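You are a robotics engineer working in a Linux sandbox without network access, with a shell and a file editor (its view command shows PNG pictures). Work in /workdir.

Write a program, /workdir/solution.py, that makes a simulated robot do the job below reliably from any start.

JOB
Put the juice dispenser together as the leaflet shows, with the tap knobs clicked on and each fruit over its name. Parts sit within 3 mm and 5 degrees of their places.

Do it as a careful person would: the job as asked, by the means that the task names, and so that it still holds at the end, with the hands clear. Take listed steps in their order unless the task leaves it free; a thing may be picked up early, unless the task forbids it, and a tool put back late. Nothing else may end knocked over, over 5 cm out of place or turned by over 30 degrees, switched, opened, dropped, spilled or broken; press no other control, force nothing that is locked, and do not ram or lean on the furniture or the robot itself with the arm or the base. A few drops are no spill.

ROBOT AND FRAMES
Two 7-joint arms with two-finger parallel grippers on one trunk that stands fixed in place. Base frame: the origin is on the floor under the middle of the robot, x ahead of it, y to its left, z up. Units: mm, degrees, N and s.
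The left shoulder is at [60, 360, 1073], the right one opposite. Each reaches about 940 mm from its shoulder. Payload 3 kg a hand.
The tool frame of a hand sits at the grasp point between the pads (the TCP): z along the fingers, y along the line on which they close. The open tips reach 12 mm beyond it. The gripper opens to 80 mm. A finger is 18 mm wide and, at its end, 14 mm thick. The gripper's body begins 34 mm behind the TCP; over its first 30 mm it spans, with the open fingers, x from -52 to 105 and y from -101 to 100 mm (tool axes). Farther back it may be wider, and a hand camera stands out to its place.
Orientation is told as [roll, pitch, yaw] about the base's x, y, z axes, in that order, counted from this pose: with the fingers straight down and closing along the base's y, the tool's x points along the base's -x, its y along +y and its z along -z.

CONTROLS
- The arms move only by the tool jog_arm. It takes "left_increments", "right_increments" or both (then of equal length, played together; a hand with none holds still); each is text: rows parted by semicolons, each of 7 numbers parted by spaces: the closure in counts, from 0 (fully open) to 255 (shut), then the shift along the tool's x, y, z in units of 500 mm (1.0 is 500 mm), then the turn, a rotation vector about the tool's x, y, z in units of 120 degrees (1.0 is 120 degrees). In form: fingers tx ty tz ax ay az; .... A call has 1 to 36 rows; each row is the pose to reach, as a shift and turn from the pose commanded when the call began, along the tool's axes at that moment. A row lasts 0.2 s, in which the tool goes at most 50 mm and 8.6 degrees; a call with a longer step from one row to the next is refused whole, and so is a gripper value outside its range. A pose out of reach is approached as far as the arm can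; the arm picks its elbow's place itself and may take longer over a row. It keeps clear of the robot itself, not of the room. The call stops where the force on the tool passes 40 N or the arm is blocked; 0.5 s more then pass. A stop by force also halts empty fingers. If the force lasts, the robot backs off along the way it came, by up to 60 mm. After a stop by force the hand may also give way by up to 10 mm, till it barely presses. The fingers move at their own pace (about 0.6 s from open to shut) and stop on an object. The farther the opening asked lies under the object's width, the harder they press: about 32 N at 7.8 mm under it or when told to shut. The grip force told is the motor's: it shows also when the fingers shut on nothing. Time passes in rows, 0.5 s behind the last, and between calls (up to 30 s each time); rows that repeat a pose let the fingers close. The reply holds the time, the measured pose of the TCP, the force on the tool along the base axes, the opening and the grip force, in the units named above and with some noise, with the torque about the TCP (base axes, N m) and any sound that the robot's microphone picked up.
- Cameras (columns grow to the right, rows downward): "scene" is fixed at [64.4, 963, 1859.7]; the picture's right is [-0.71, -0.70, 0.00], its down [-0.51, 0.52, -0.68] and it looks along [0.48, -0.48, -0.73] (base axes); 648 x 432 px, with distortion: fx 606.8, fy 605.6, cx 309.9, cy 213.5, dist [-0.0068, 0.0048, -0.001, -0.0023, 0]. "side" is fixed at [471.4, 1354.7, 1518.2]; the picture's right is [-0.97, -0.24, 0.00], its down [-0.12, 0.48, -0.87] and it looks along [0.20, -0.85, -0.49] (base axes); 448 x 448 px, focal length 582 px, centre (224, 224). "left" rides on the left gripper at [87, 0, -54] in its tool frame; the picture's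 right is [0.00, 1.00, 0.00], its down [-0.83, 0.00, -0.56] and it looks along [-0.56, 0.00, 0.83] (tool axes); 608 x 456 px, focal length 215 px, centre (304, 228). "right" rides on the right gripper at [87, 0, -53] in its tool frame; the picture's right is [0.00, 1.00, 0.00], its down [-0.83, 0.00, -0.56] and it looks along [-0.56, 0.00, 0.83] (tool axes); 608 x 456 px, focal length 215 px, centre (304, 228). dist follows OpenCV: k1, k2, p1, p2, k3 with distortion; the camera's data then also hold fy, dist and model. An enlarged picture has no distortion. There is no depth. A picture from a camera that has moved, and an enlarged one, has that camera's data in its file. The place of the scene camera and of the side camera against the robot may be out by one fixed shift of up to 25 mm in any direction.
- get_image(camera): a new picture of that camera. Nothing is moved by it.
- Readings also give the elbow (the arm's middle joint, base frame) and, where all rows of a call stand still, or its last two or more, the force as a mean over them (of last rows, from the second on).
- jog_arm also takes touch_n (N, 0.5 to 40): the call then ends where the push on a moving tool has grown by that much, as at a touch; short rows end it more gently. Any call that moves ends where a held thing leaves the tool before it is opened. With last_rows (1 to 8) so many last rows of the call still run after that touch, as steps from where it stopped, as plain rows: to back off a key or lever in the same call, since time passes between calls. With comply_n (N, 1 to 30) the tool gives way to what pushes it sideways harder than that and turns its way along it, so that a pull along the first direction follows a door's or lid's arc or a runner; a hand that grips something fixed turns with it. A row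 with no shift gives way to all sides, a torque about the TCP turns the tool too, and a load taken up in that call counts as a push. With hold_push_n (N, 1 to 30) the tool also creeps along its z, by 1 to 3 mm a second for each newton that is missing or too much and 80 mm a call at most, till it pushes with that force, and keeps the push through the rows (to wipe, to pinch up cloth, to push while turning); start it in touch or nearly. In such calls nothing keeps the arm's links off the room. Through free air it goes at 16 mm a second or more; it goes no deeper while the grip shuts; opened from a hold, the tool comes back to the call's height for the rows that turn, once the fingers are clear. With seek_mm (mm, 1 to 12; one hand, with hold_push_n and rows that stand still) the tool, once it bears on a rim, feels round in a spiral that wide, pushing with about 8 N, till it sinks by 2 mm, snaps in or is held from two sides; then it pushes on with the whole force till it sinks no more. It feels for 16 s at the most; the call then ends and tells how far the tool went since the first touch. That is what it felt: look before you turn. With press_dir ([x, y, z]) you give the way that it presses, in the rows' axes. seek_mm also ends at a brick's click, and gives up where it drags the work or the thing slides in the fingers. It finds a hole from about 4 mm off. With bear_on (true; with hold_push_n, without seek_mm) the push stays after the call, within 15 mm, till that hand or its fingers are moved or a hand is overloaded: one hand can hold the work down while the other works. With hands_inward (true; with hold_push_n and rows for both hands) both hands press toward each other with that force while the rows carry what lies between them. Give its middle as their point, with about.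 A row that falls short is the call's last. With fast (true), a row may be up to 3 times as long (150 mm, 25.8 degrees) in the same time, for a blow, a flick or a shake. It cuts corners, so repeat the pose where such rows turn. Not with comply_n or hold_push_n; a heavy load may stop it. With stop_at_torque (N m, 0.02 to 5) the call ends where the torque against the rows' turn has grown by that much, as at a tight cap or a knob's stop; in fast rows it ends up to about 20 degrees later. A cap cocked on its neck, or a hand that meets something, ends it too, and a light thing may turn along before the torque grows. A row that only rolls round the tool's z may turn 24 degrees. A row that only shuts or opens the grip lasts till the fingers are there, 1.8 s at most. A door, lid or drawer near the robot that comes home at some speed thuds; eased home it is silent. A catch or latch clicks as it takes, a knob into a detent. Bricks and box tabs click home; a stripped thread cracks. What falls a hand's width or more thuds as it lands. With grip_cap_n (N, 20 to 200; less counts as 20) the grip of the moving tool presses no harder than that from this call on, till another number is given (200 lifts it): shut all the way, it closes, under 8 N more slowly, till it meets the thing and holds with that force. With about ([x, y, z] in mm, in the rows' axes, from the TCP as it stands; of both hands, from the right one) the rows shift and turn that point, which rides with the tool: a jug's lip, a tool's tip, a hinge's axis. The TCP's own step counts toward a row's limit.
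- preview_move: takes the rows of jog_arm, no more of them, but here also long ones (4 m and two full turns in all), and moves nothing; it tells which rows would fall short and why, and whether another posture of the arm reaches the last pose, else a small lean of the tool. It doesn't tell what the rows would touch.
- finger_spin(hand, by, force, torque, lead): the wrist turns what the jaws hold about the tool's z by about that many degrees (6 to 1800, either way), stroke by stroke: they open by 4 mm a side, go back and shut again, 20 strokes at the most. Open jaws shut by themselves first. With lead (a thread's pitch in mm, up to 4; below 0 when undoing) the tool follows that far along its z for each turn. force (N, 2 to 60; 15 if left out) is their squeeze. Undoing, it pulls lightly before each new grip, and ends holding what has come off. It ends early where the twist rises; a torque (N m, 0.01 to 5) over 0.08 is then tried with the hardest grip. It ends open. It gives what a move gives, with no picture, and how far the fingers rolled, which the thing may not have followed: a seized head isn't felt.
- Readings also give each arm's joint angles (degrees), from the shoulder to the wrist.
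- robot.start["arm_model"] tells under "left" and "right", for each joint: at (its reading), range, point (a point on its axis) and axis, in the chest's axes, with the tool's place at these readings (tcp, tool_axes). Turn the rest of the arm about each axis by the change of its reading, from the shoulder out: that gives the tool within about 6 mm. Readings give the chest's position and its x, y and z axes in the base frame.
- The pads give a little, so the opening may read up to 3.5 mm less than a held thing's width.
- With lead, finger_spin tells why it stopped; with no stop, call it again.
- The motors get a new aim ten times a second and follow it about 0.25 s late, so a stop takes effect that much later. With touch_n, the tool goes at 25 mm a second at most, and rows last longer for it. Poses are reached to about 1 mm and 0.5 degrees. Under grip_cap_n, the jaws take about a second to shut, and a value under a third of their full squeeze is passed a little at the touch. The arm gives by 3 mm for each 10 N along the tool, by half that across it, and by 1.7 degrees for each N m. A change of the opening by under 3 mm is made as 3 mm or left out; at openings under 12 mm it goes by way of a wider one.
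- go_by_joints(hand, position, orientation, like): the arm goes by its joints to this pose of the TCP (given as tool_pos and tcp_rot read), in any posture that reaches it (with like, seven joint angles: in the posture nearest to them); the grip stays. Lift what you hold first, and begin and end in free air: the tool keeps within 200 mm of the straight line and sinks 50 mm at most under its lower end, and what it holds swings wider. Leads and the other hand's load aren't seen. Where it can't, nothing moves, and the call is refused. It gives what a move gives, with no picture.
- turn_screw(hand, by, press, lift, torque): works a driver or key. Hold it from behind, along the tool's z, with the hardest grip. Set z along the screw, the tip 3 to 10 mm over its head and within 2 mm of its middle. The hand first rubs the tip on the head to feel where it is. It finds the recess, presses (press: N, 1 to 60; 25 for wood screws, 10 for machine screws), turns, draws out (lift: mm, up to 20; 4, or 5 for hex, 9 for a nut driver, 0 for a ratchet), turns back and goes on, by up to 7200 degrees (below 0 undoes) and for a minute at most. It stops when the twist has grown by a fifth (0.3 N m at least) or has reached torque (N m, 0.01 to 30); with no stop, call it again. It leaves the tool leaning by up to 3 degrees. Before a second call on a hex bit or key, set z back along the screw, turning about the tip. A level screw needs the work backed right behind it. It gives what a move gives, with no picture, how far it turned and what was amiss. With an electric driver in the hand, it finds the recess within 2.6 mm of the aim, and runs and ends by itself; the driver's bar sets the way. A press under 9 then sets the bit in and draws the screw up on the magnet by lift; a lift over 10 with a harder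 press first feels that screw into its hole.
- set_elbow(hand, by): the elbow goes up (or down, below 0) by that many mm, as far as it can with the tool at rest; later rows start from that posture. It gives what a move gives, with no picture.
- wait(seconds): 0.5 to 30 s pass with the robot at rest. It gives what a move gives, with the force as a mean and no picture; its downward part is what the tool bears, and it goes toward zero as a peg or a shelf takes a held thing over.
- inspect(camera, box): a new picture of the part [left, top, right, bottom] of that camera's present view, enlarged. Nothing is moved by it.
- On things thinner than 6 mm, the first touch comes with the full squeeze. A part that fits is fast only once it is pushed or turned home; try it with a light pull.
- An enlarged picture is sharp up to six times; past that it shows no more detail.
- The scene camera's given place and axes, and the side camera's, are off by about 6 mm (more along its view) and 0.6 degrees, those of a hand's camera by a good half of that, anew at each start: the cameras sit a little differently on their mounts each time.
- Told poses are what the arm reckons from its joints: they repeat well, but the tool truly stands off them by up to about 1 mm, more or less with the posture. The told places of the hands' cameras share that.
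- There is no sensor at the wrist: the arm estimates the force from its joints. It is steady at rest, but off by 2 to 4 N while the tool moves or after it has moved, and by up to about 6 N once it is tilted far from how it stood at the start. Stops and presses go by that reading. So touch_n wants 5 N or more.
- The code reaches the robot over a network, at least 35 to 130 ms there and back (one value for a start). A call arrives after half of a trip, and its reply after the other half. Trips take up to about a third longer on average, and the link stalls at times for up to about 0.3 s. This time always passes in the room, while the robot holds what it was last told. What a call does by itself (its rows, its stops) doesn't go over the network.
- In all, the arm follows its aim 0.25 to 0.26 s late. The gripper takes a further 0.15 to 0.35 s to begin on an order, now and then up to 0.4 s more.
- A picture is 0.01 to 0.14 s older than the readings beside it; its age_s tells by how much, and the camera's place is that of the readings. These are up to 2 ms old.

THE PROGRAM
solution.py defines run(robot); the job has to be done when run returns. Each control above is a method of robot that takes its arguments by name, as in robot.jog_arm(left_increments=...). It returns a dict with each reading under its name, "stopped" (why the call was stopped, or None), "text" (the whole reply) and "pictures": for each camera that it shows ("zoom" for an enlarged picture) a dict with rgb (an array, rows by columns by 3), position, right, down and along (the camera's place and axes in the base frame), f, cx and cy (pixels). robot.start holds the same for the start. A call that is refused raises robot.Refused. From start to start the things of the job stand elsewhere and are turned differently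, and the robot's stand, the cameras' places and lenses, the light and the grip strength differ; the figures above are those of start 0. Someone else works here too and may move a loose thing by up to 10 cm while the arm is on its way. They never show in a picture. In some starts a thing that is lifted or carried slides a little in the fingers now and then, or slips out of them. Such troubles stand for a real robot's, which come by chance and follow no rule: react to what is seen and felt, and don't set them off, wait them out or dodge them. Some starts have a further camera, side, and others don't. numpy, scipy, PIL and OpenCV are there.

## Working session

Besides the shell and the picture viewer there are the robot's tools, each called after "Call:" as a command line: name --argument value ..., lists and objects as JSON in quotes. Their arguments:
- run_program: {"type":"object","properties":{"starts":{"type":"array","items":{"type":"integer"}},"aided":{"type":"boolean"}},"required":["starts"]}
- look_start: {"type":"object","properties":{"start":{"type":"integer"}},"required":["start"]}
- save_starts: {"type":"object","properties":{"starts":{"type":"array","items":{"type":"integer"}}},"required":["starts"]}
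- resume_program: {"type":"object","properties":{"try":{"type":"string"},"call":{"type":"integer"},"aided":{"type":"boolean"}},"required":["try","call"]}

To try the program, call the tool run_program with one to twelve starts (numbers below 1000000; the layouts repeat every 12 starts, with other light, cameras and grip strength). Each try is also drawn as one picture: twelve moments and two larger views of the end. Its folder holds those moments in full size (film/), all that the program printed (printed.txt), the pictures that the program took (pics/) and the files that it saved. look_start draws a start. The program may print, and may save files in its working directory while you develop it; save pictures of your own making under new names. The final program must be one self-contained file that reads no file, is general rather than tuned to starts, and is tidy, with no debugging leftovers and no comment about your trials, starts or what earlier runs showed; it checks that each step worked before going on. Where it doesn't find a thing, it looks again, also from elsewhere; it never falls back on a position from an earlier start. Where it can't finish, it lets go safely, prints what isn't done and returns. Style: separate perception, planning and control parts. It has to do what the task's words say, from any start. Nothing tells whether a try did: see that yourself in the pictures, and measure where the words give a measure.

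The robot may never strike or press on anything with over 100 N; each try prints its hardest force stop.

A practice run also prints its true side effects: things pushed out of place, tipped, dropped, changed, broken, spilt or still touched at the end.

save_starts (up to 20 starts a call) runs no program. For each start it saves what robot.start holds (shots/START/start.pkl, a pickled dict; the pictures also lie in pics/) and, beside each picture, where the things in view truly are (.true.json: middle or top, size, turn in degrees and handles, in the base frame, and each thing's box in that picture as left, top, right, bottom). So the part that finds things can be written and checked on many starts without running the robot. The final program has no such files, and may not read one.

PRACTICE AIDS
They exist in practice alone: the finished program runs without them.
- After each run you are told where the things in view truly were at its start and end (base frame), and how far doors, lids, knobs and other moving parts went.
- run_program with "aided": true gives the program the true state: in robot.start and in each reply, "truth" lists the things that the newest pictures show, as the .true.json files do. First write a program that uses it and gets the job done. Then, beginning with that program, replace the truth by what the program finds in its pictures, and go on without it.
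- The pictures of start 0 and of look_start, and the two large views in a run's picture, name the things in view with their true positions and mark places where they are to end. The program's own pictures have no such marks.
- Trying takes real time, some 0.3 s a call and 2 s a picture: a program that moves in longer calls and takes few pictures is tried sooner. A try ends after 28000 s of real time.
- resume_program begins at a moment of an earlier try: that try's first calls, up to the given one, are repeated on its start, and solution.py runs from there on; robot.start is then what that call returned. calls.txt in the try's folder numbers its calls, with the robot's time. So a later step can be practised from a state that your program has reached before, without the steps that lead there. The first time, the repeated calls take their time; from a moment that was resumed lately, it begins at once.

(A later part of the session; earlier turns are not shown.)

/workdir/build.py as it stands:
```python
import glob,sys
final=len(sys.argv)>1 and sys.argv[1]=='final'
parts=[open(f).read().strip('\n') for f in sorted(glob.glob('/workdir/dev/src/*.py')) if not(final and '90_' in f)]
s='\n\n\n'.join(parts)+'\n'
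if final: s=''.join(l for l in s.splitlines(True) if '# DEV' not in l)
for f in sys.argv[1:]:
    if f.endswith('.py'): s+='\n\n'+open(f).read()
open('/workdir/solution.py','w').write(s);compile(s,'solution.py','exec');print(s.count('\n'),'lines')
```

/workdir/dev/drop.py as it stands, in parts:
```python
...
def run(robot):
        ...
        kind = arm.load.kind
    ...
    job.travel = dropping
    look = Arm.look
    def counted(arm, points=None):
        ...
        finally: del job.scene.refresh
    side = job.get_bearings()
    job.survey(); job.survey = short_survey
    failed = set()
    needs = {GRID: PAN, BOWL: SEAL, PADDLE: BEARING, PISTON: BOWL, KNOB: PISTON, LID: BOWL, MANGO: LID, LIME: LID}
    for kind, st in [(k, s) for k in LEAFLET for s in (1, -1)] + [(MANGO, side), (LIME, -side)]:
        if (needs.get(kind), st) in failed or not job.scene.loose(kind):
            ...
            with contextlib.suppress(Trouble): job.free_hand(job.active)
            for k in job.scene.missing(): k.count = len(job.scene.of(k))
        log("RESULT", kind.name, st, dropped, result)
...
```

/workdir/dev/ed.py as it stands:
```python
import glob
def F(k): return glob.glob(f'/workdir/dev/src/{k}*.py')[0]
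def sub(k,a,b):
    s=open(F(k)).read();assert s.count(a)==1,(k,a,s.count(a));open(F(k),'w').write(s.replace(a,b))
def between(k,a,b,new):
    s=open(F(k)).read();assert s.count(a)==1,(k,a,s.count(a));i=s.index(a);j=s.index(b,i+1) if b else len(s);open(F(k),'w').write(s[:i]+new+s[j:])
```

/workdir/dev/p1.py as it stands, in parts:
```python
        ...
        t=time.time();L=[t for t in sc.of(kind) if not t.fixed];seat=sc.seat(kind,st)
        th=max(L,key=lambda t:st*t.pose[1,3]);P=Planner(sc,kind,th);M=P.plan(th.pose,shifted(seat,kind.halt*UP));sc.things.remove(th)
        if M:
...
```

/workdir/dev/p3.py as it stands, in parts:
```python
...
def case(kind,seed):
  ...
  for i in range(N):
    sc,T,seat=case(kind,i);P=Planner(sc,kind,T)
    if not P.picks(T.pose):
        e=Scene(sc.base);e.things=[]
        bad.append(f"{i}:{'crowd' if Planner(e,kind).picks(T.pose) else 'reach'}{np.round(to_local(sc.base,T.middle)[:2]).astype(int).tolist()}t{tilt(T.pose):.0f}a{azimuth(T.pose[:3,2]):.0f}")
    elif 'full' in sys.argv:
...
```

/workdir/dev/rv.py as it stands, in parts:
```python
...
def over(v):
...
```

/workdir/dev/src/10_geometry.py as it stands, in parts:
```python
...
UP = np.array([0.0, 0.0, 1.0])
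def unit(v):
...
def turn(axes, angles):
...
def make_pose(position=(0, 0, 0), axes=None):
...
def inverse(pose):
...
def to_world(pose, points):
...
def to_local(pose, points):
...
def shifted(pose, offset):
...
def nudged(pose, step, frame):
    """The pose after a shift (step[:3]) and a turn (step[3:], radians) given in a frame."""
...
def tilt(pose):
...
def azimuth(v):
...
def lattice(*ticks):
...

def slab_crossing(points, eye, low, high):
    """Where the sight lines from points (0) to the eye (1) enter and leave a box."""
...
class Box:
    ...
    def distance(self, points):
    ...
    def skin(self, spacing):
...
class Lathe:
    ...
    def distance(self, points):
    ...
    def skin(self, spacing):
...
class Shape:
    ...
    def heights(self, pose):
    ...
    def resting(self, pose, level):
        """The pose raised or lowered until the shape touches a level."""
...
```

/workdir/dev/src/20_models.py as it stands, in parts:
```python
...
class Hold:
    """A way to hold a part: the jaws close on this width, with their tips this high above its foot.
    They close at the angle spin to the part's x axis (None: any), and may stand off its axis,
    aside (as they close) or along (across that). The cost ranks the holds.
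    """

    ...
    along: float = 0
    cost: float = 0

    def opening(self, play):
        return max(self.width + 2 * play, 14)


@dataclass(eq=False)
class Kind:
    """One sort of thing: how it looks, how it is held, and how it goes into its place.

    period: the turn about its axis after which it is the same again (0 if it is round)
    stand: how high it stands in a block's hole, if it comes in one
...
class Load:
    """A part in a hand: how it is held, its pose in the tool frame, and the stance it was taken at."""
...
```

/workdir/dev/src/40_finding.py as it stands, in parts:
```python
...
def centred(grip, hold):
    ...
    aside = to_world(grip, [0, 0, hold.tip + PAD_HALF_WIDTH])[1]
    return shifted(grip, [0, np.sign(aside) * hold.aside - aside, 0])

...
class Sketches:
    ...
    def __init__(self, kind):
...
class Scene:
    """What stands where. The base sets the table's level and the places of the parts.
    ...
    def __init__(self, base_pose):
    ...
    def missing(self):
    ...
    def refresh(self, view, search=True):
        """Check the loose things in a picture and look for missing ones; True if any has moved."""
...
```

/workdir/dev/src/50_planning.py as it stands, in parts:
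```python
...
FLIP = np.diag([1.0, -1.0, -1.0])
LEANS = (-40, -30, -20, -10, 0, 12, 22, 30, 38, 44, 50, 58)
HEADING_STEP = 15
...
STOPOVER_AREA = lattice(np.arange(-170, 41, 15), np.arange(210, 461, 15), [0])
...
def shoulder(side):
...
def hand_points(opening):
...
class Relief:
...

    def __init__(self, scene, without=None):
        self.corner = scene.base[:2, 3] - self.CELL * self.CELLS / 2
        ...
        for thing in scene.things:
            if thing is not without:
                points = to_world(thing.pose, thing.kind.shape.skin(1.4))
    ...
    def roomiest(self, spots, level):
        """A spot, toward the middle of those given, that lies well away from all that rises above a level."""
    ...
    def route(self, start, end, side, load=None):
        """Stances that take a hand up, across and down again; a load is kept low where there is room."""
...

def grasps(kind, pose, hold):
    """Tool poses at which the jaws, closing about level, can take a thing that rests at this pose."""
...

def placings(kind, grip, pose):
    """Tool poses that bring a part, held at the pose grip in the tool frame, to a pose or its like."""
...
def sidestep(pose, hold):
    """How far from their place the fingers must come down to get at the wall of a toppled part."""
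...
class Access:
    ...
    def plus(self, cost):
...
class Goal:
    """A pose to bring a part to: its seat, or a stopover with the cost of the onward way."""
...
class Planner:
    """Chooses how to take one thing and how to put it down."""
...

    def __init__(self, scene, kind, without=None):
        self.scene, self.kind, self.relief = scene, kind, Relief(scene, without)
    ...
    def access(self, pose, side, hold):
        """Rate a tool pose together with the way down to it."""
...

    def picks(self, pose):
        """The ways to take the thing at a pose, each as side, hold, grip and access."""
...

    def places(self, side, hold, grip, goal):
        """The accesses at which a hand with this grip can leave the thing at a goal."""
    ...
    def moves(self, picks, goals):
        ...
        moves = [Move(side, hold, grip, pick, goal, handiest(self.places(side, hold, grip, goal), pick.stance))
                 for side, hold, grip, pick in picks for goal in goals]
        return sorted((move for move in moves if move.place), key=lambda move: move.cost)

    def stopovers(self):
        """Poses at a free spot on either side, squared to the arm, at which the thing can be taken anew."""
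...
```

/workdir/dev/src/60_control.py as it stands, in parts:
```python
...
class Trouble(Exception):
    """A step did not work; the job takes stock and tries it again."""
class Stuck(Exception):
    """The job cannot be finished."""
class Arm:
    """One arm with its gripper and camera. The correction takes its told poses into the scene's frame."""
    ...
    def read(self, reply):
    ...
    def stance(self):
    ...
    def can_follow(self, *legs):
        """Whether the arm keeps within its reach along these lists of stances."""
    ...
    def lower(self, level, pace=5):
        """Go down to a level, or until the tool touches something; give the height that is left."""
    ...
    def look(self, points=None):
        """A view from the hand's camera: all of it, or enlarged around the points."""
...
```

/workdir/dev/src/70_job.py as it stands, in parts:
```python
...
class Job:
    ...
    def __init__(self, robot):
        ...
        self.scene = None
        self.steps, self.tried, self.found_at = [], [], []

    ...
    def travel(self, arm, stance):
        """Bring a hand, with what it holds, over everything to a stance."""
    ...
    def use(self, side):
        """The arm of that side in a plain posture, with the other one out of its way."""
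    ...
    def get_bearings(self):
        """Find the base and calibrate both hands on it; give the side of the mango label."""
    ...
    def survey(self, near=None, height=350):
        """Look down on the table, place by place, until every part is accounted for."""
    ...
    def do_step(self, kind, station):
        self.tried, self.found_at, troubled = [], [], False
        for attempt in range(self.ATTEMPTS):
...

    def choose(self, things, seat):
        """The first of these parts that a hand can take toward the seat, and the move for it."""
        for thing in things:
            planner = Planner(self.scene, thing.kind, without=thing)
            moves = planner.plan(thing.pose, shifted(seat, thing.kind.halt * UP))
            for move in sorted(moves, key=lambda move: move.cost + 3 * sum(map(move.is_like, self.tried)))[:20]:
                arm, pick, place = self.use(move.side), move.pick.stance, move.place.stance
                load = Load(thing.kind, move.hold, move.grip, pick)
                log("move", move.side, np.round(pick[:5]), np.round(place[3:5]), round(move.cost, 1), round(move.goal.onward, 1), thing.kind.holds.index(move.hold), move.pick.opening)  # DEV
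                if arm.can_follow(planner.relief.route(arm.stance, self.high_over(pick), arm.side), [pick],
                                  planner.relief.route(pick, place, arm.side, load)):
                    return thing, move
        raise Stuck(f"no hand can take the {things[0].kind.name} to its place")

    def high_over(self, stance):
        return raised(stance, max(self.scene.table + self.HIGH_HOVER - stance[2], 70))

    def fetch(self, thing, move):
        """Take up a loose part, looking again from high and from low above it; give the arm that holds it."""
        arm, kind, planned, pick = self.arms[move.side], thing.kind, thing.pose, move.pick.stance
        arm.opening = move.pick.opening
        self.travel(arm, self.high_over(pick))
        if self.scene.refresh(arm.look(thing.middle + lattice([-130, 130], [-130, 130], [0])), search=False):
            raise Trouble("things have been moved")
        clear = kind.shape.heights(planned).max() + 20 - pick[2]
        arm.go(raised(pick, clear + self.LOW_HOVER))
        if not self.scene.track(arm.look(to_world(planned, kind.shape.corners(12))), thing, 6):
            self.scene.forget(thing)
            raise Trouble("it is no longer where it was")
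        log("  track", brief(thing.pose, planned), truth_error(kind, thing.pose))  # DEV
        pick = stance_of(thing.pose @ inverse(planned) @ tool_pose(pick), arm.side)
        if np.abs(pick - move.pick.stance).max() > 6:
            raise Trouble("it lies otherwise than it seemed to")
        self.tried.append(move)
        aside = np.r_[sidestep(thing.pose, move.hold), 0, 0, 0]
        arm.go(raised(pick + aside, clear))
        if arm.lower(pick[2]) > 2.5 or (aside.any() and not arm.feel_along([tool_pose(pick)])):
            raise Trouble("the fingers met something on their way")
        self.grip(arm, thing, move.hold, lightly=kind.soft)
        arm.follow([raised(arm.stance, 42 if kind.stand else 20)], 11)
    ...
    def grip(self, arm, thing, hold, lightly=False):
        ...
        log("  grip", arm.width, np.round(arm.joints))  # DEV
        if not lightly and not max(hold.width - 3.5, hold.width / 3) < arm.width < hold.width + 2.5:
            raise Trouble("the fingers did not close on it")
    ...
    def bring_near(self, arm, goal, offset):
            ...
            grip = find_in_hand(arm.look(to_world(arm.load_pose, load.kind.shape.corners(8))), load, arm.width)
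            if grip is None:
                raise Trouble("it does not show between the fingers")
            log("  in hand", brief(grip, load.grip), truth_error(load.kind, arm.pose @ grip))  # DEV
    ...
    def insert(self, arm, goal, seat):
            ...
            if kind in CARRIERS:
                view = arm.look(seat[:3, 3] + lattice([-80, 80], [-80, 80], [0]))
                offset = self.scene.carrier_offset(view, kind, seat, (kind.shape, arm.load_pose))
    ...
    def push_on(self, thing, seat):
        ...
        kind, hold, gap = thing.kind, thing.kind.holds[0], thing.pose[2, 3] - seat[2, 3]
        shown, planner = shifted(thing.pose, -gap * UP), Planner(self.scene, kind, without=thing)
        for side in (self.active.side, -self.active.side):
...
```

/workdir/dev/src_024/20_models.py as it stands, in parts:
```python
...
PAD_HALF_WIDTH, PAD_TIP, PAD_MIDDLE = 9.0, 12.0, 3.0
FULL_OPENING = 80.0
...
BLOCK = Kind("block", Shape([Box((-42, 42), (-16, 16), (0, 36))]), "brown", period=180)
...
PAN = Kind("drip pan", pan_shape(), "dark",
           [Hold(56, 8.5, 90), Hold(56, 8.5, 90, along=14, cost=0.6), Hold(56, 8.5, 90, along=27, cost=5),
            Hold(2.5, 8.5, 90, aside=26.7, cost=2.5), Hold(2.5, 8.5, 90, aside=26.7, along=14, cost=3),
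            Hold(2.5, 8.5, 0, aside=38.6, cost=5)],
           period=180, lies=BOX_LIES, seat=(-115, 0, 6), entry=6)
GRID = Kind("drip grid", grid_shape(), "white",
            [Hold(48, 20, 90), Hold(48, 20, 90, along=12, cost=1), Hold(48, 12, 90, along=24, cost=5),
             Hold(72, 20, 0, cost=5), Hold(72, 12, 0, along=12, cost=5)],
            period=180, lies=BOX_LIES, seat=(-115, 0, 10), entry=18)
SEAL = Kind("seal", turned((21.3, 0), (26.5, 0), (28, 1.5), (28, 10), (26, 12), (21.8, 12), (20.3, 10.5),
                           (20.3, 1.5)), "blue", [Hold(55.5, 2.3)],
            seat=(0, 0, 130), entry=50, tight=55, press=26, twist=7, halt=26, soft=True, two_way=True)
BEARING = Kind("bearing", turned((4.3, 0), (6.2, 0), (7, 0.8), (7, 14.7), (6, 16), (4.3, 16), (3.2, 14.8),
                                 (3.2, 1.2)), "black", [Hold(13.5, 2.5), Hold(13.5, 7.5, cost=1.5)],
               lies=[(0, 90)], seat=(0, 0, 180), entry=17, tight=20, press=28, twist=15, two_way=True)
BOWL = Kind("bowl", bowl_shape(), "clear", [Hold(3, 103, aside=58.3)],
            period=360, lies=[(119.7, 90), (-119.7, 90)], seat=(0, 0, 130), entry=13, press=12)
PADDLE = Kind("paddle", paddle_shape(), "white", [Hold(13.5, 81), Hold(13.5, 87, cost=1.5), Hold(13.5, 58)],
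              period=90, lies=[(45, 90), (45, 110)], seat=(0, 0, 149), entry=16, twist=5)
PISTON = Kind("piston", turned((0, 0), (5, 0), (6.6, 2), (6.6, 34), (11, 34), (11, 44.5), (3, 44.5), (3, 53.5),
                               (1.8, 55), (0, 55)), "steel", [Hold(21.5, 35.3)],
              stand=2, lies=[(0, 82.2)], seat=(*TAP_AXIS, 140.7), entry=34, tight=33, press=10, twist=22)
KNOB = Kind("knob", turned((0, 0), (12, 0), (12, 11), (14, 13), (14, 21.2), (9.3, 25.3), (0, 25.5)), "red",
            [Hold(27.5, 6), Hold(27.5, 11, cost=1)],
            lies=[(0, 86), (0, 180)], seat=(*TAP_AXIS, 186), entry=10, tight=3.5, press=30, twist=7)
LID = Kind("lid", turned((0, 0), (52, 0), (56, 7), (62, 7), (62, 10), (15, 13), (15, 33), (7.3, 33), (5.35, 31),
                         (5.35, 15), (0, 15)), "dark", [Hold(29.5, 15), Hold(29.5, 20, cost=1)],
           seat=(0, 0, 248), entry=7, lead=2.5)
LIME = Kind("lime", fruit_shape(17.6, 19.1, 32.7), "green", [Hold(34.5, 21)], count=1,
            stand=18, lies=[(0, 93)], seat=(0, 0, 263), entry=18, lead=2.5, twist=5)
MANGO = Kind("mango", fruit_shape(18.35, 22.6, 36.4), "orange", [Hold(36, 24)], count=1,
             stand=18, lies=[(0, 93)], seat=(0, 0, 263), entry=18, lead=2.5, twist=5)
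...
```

```bash
cd /workdir && python3 - <<'E'
exec(open('dev/ed.py').read())
sub('20','''    aside (as they close) or along (across that). The cost ranks the holds.
''','''    aside (as they close) or along (across that). The cost ranks the holds. A rough hold is taken
    anywhere on a fallen part, only to move it into the open.
''')
sub('20','''    cost: float = 0

    def opening(self, play):
        return max(self.width + 2 * play, 14)
''','''    cost: float = 0
    rough: bool = False

    def opening(self, play):
        return min(max(self.width + 2 * play, 14), FULL_OPENING)

    def fits(self, width):
        """Whether jaws that stopped at this width have hold of the part."""
        least = self.width / 3 if self.rough else max(self.width - 3.5, self.width / 3)
        return least < width < self.width + 2.5 + 2 * self.rough
''')
between('50','def grasps(','def placings(','''def jaws_at(pads, axes, width, floor):
    """The tool pose that has the middle of its pads at a point, or as near to it as the floor allows."""
    lowest = floor + 1.5 + np.abs(axes[2]) @ [PAD_HALF_WIDTH, width / 2 + 20, PAD_HALF_WIDTH]
    return make_pose([*pads[:2], max(pads[2], lowest)] - PAD_MIDDLE * axes[:, 2], axes)


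def leaning(closing):
    """The tool's axes at each lean, for jaws that close along this direction."""
    ahead = unit(np.cross(UP, closing))
    return np.column_stack([ahead, closing, np.cross(ahead, closing)]) @ turn("y", np.array(LEANS)[:, None])


def grasps(kind, pose, hold):
    """Tool poses at which the jaws, closing about level, can take a thing that rests at this pose."""
    floor = kind.shape.heights(pose).min()
    if hold.spin is None:
        level = np.cross(pose[:3, 2], UP) @ pose[:3, :3] if tilt(pose) > 1 else [0, 1]
        spins = azimuth(level) + np.arange(0, 360, 180 if tilt(pose) % 160 > 20 else kind.period % 360 or HEADING_STEP)
    else:
        spins = hold.spin + np.array([0, 180])
    offsets = set(itertools.product((hold.aside, -hold.aside), (hold.along, -hold.along)))
    for frame in (pose @ make_pose(axes=turn("z", spin)) for spin in spins):
        for axes, offset in itertools.product(leaning(frame[:3, 0]), offsets) if abs(frame[2, 0]) < 0.25 else ():
            pads = to_world(frame, [*offset, hold.tip + PAD_HALF_WIDTH * np.abs(pose[:3, 2] @ axes).sum()])
            yield jaws_at(pads, axes, hold.width, floor)


def snatches(shape, pose):
    """Rough holds with their tool poses, wherever level jaws meet two opposed spots near the top of a thing."""
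    points = to_world(pose, shape.skin(1 + shape.span / 80))
    reach = 4 + shape.span / 3.5
    for yaw, ahead in itertools.product(range(0, 180, HEADING_STEP), np.linspace(-reach, reach, 5)):
        frame = make_pose(points.mean(0), turn("z", yaw)) @ make_pose([ahead, 0, 0])
        strip = to_local(frame, points)
        strip = strip[np.abs(strip[:, 0]) < PAD_HALF_WIDTH]
        if len(strip) < 20:
            continue
        strip = strip[strip[:, 2] > strip[:, 2].max() - 24]
        low, high = strip[:, 1].min(), strip[:, 1].max()
        near, far = strip[strip[:, 1] < low + 0.8, ::2], strip[strip[:, 1] > high - 0.8, ::2]
        skew = np.linalg.norm(near[:, None] - far, axis=2).min() / (high - low)
        off_pad, height = (near.mean(0) + far.mean(0)) / 2
        if high - low < FULL_OPENING - 8 and skew < 0.55 and abs(off_pad) < 6.5:
            hold = Hold(round(high - low), 0, cost=4 + 4 * skew + abs(ahead) / 12, rough=True)
            pads = to_world(frame, [0, (low + high) / 2, height + 1])
            for axes in (*leaning(frame[:3, 1]), *leaning(-frame[:3, 1])):
                yield hold, jaws_at(pads, axes, hold.width, points[:, 2].min())


''')
sub('50','LEANS = (-40, -30, -20, -10, 0, 12, 22, 30, 38, 44, 50, 58)','LEANS = (-40, -30, -20, -10, 0, 12, 22, 30, 38, 44, 50, 58, 64)')
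between('50','    def picks(self, pose):','    def places(','''    def picks(self, pose, rough=False):
        """The ways to take the thing at a pose, each as side, hold, grip and access."""
        kind, shape, poses, picks = self.kind, self.kind.shape, [pose], []
        if kind.two_way and tilt(pose) > 45:
            poses.append(nudged(pose, [0, 0, 0, 0, np.pi, 0], pose @ make_pose(shape.middle)))
        if rough:
            options = [(pose, hold, tool) for hold, tool in snatches(shape, pose)]
        else:
            options = [(pose, hold, tool) for pose in poses for hold in kind.holds for tool in grasps(kind, pose, hold)]
        for (pose, hold, tool), side in itertools.product(options, (1, -1)):
            pick = self.access(tool, side, hold)
            pick = replace(pick, cost=max(pick, self.access(shifted(tool, sidestep(pose, hold)), side, hold)).cost)
            if pick.cost < np.inf:
                hand = to_world(tool, hand_points(pick.opening))
                if all(shape.distance(to_local(pose, hand + lift * UP)).min() > 2.5 for lift in range(0, 1 + 30 * rough, 10)):
                    picks.append((side, hold, inverse(tool) @ pose, pick.plus(((pick.stance[4] - kind.lean) / 40) ** 2)))
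        return sorted(picks, key=lambda pick: pick[1].cost + pick[3].cost)[:16 if rough else None]

''')
between('50','    def stopovers(self):',None,'''    def stopovers(self, rests):
        """These rests at a free spot on either side, squared to the arm, where the thing can be taken anew."""
        for side in (1, -1):
            spot = self.relief.roomiest(to_world(self.scene.base, STOPOVER_AREA * [1, side, 1]), self.scene.table)
            for rest, yaw in itertools.product(rests, range(0, 360, 90)):
                yield make_pose(spot, turn("z", azimuth(spot - shoulder(side)) + yaw)) @ rest

    def removals(self, pose, picks):
        """The moves that take the thing, as it lies, to a free spot."""
        shape = self.kind.shape
        rest = shape.resting(shifted(pose, -to_world(pose, shape.middle)), 0)
        return self.moves(picks, [Goal(stop, self.FAIR_COST) for stop in self.stopovers([rest])])

    def plan(self, pose, seat):
        """The first moves of the ways from a pose to the seat, best first; stopovers serve to turn a part over."""
        picks, goals = self.picks(pose), [Goal(seat)]
        moves = self.moves(picks, goals)
        if moves and moves[0].cost < self.FAIR_COST:
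            return moves
        picks += self.picks(pose, rough=True)
        stops = [(stop, self.picks(stop)) for stop in self.stopovers(self.kind.rests) if picks]
        for level in (2, 3, 4):
            onward = [(stop, self.moves(picks_there, goals)) for stop, picks_there in stops]
            goals[1:] = [Goal(stop, ways[0].cost + self.STOPOVER_COST) for stop, ways in onward if ways]
            moves = self.moves(picks, goals)
            if moves and moves[0].cost < level * self.FAIR_COST:
                break
        return moves or self.removals(pose, picks)
''')
sub('50','''                 for side, hold, grip, pick in picks for goal in goals]''','''                 for side, hold, grip, pick in picks for goal in goals if goal.onward or not hold.rough]''')
E
sed -i 's/if not P.picks(T.pose):/if not P.picks(T.pose) and not P.picks(T.pose,True):/; s/Planner(e,kind).picks(T.pose)/Planner(e,kind).picks(T.pose,True)/' dev/p3.py
(python3 dev/p3.py 50 bearing knob piston > /tmp/a.txt &  python3 dev/p3.py 50 mango paddle > /tmp/b.txt; wait); cat /tmp/a.txt /tmp/b.txt
```

```text
bearing 17 / 50 4:crowd[31, -164]t90a-71 5:crowd[45, -309]t0a0 7:crowd[-64, -156]t90a2 9:crowd[-38, -381]t90a114 10:crowd[17, -161]t90a122 11:crowd[-57, 219]t90a-176 19:crowd[16, 295]t90a157 29:crowd[-73, 271]t90a-138 31:crowd[-88, -175]t90a18 35:crowd[30, 162]t90a163 36:crowd[-15, 174]t90a-167 38:crowd[-26, 195]t90a-59 42:crowd[-40, -187]t90a-26 44:crowd[-40, 366]t90a59 45:crowd[-80, -160]t90a-58 46:crowd[-51, -446]t0a0 48:crowd[-30, 260]t90a31 [] 208s
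knob 4 / 50 6:crowd[-57, -165]t180a-8 9:crowd[58, -167]t86a114 35:crowd[-49, 166]t86a58 44:crowd[-21, 178]t86a59 [] 122s
piston 1 / 50 28:crowd[38, -188]t82a124 [] 84s
mango 3 / 50 34:crowd[126, 48]t93a-76 35:crowd[104, 64]t93a10 49:crowd[115, -14]t93a-155 [] 91s
paddle 1 / 50 9:crowd[116, -81]t110a-105 [] 109s
```

```bash
cd /workdir && cat > /tmp/c.py <<'E'
exec(open('/workdir/dev/p3.py').read())
kind=BEARING
for i in map(int,sys.argv[1:]):
    sc,T,seat=case(kind,i);out=[]
    near=sorted([t for t in sc.things if not t.fixed and t is not T and t.kind is not BLOCK and np.linalg.norm(t.middle-T.middle)<190],key=lambda t:np.linalg.norm(t.middle-T.middle))
    def cost(rem):
        e=Scene(sc.base);e.things=[t for t in sc.things if t not in rem and t is not T];P=Planner(e,kind)
        p=P.picks(T.pose)+P.picks(T.pose,True);return min([round(q[3].cost) for q in p],default=None)
    c=cost(near)
    print(i,np.round(to_local(sc.base,T.middle)[:2]),'all',c,[(t.kind.name,k) for t in near if c is not None and (k:=cost([t])) is not None],flush=True)
E
(python3 /tmp/c.py 4 5 7 9 10 11 19 29 31 > /tmp/a.txt & python3 /tmp/c.py 35 36 38 42 44 45 46 48 > /tmp/b.txt; wait); cat /tmp/a.txt /tmp/b.txt
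```

```text
4 [  31. -164.] all 6 [('bowl', 6)]
5 [  45. -309.] all 0 [('bowl', 2)]
7 [ -64. -156.] all None []
9 [ -38. -381.] all 0 [('paddle', 0)]
10 [  17. -161.] all None []
11 [-57. 219.] all 0 [('knob', 10), ('bowl', 1)]
19 [ 16. 295.] all 1 [('bowl', 4)]
29 [-73. 271.] all 1 [('knob', 3), ('bowl', 1)]
31 [ -88. -175.] all 2 [('knob', 2), ('bowl', 4)]
35 [ 30. 162.] all None []
36 [-15. 174.] all 3 []
38 [-26. 195.] all 1 [('bowl', 10)]
42 [ -40. -187.] all 4 []
44 [-40. 366.] all 0 [('paddle', 0), ('piston', 4), ('lime', 9)]
45 [ -80. -160.] all None []
46 [ -51. -446.] all 0 [('paddle', 0)]
48 [-30. 260.] all 0 [('bowl', 1)]
```

```bash
cd /workdir && python3 - <<'E'
exec(open('dev/ed.py').read())
sub('50','def __init__(self, scene, without=None):','def __init__(self, scene, without=()):')
sub('50','if thing is not without:','if thing not in without:')
sub('50','def __init__(self, scene, kind, without=None):','def __init__(self, scene, kind, without=()):')
s=open(F('50')).read()+'''

def hindrances(scene, thing):
    """The loose neighbours that keep the hands from a thing; first those whose removal would be enough."""
    def distance(other):
        return other.kind.shape.distance(to_local(other.pose, [thing.middle]))[0]

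    def freed_by(others):
        planner = Planner(scene, thing.kind, [thing, *others])
        return bool(planner.picks(thing.pose) or planner.picks(thing.pose, rough=True))

    near = [other for other in scene.things if other is not thing and not other.fixed and other.kind.holds
            and (other.fallen or not other.kind.stand) and distance(other) < 120]
    return sorted(near, key=lambda other: (not freed_by([other]), distance(other))) if freed_by(near) else []
'''
open(F('50'),'w').write(s)
between('70','    def choose(self','    def high_over(','''    def choose(self, things, seat):
        """The first of these parts that a hand can take toward the seat, else one that is in the way; and its move."""
        for thing in things:
            planner = Planner(self.scene, thing.kind, without=[thing])
            move = self.feasible(planner, planner.plan(thing.pose, shifted(seat, thing.kind.halt * UP)))
            if move:
                return thing, move
        for thing in hindrances(self.scene, things[0]):
            planner = Planner(self.scene, thing.kind, without=[thing])
            move = self.feasible(planner, planner.removals(thing.pose, planner.picks(thing.pose)))
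            if move:
                log("  clearing", thing.kind.name)  # DEV
                return thing, move
        raise Stuck(f"no hand can take the {things[0].kind.name} to its place")

    def feasible(self, planner, moves):
        """The best of these moves that an arm can follow, or None; what has been tried in vain ranks lower."""
        refused = []
        for move in sorted(moves, key=lambda move: move.cost + 3 * sum(map(move.is_like, self.tried))):
            if len(refused) > 40 or sum(map(move.is_like, refused)) > 2:
                continue
            arm, pick, place = self.use(move.side), move.pick.stance, move.place.stance
            load = Load(planner.kind, move.hold, move.grip, pick)
            log("move", move.side, np.round(pick[:5]), np.round(place[3:5]), round(move.cost, 1), round(move.goal.onward, 1), "rough" if move.hold.rough else planner.kind.holds.index(move.hold), move.pick.opening)  # DEV
            if arm.can_follow(planner.relief.route(arm.stance, self.high_over(pick), arm.side), [pick],
                              planner.relief.route(pick, place, arm.side, load)):
                return move
            refused.append(move)
        return None

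''')
sub('70','''        self.travel(arm, self.high_over(pick))
        if self.scene.refresh(arm.look(thing.middle + lattice([-130, 130], [-130, 130], [0])), search=False):
            raise Trouble("things have been moved")
''','''        self.tried.append(move)
        self.travel(arm, self.high_over(pick))
        if self.alarms < 3 and self.scene.refresh(arm.look(thing.middle + square(130)), search=False):
            self.alarms += 1
            raise Trouble("things have been moved")
''')
sub('70','''            raise Trouble("it lies otherwise than it seemed to")
        self.tried.append(move)
''','''            raise Trouble("it lies otherwise than it seemed to")
''')
sub('70','self.tried, self.found_at, troubled = [], [], False','self.tried, self.found_at, self.alarms, troubled = [], [], 0, False')
sub('70','self.steps, self.tried, self.found_at = [], [], []','self.steps, self.tried, self.found_at, self.alarms = [], [], [], 0')
sub('70','seat[:3, 3] + lattice([-80, 80], [-80, 80], [0])','seat[:3, 3] + square(80)')
sub('10','def slab_crossing(','''def square(reach):
    """The corners of a level square about the origin."""
    return lattice([-reach, reach], [-reach, reach], [0])


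def slab_crossing(''')
sub('70','if not lightly and not max(hold.width - 3.5, hold.width / 3) < arm.width < hold.width + 2.5:','if not lightly and not hold.fits(arm.width):')
sub('70','Planner(self.scene, kind, without=thing)','Planner(self.scene, kind, without=[thing])')
sub('40','''    return shifted(grip, [0, np.sign(aside) * hold.aside - aside, 0])''','''    return grip if hold.rough else shifted(grip, [0, np.sign(aside) * hold.aside - aside, 0])''')
sub('70','''            if grip is None:
                raise''','''            if grip is None and load.hold.rough:
                break
            if grip is None:
                raise''')
E
sed -i 's/Planner(sc,kind,th)/Planner(sc,kind,[th])/; s/Planner(sc,kind,T)/Planner(sc,kind,[T])/' dev/p1.py dev/p2.py dev/p3.py
(timeout 560 python3 dev/p3.py 12 full bearing knob piston > /tmp/a.txt 2>&1 &  timeout 560 python3 dev/p3.py 12 full mango paddle pan > /tmp/b.txt 2>&1; wait); cat /tmp/a.txt /tmp/b.txt
```

```text
bearing 6 / 12 4:crowd[31, -164]t90a-71 5:crowd[45, -309]t0a0 7:crowd[-64, -156]t90a2 9:crowd[-38, -381]t90a114 10:crowd[17, -161]t90a122 11:crowd[-57, 219]t90a-176 [1, 1, 1, 6, 16, 20] 98s
knob 2 / 12 6:crowd[-57, -165]t180a-8 9:crowd[58, -167]t86a114 [0, 1, 3, 9, 13, 13, 14, 15, 17, 19] 354s
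piston 0 / 12 [3, 8, 8, 8, 9, 10, 11, 11, 13, 16, 18, 20] 81s
mango 0 / 12 [8, 9, 10, 11, 12, 12, 12, 13, 14, 14, 15, 16] 77s
paddle 1 / 12 9:crowd[116, -81]t110a-105 [1, 1, 4, 5, 17, 18, 21, 23, 24, 26, 26] 172s
/workdir/dev/src/50_planning.py:215: RuntimeWarning: invalid value encountered in scalar divide
  skew = np.linalg.norm(near[:, None] - far, axis=2).min() / (high - low)
```

```bash
cd /workdir && python3 - <<'E'
exec(open('dev/ed.py').read())
sub('50','.min() / (high - low)','.min() / max(high - low, 1)')
sub('50','if high - low < FULL_OPENING - 8 and','if 2 < high - low < FULL_OPENING - 8 and')
sub('70','lightly=kind.soft)','lightly=kind.soft and move.hold.width > kind.shape.span / 2)')
s=open('dev/drop.py').read()
i=s.index('    look = Arm.look');j=s.index('    failed = set()')
s=s[:i]+'''    side = job.get_bearings()
    job.survey()
    spots = job.spots
    job.spots = lambda near: spots(near)[:4]
'''+s[j:]
s=s.replace('''            for k in job.scene.missing(): k.count''','''            job.scene.astray = None
            for t in job.scene.things:
                if t.fallen: t.fixed = True
            for k in job.scene.missing(): k.count''')
s=s.replace(s.split('\n')[0],'DROPS = {PAN: .6, GRID: .6, SEAL: .6, BEARING: .6, BOWL: .3, PADDLE: .6, PISTON: .7, KNOB: .7, LID: .5, MANGO: .8, LIME: .8}')
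open('dev/drop.py','w').write(s)
E
python3 dev/p1.py 0 7 && python3 build.py dev/drop.py
```

```text
start 0
  drip pan  1 arm 1 pick [183. -10.] place [180. -10.] hold 4 cost 4.1 (0.7+0.4+0.0) tilt 0 high 156 1.9s
  drip pan  -1 arm -1 pick [-199.  -10.] place [-180.  -10.] hold 1 cost 2.1 (0.7+0.5+0.0) tilt 0 high 156 3.0s
  drip grid 1 arm 1 pick [179. -10.] place [180. -10.] hold 1 cost 2.1 (0.6+0.4+0.0) tilt 0 high 156 1.9s
  drip grid -1 arm -1 pick [-166.  -10.] place [-180.  -10.] hold 1 cost 2.4 (0.6+0.5+0.0) tilt 0 high 50 2.2s
  mango     1 arm -1 pick [15. 44.] place [30. 44.] hold 0 cost 9.1 (4.0+2.9+0.0) tilt 0 high 303 2.3s
  total 53s
start 7
  drip pan  1 arm 1 pick [182. -10.] place [180. -10.] hold 4 cost 4.0 (0.6+0.4+0.0) tilt 0 high 156 1.8s
  drip pan  -1 arm 1 pick [180. -10.] place [180. -10.] hold 4 cost 4.1 (0.7+0.4+0.0) tilt 0 high 156 2.4s
  drip grid 1 arm 1 pick [181. -10.] place [180. -10.] hold 1 cost 2.1 (0.6+0.4+0.0) tilt 0 high 50 1.8s
  drip grid -1 arm 1 pick [182. -10.] place [180. -10.] hold 1 cost 3.1 (0.7+0.4+0.0) tilt 0 high 50 2.5s
  paddle    -1 arm 1 pick [108. -30.] place [180. -30.] hold 0 cost 8.6 (4.2+1.8+0.0) tilt 0 high 271 1.9s
  total 52s
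2366 lines
```

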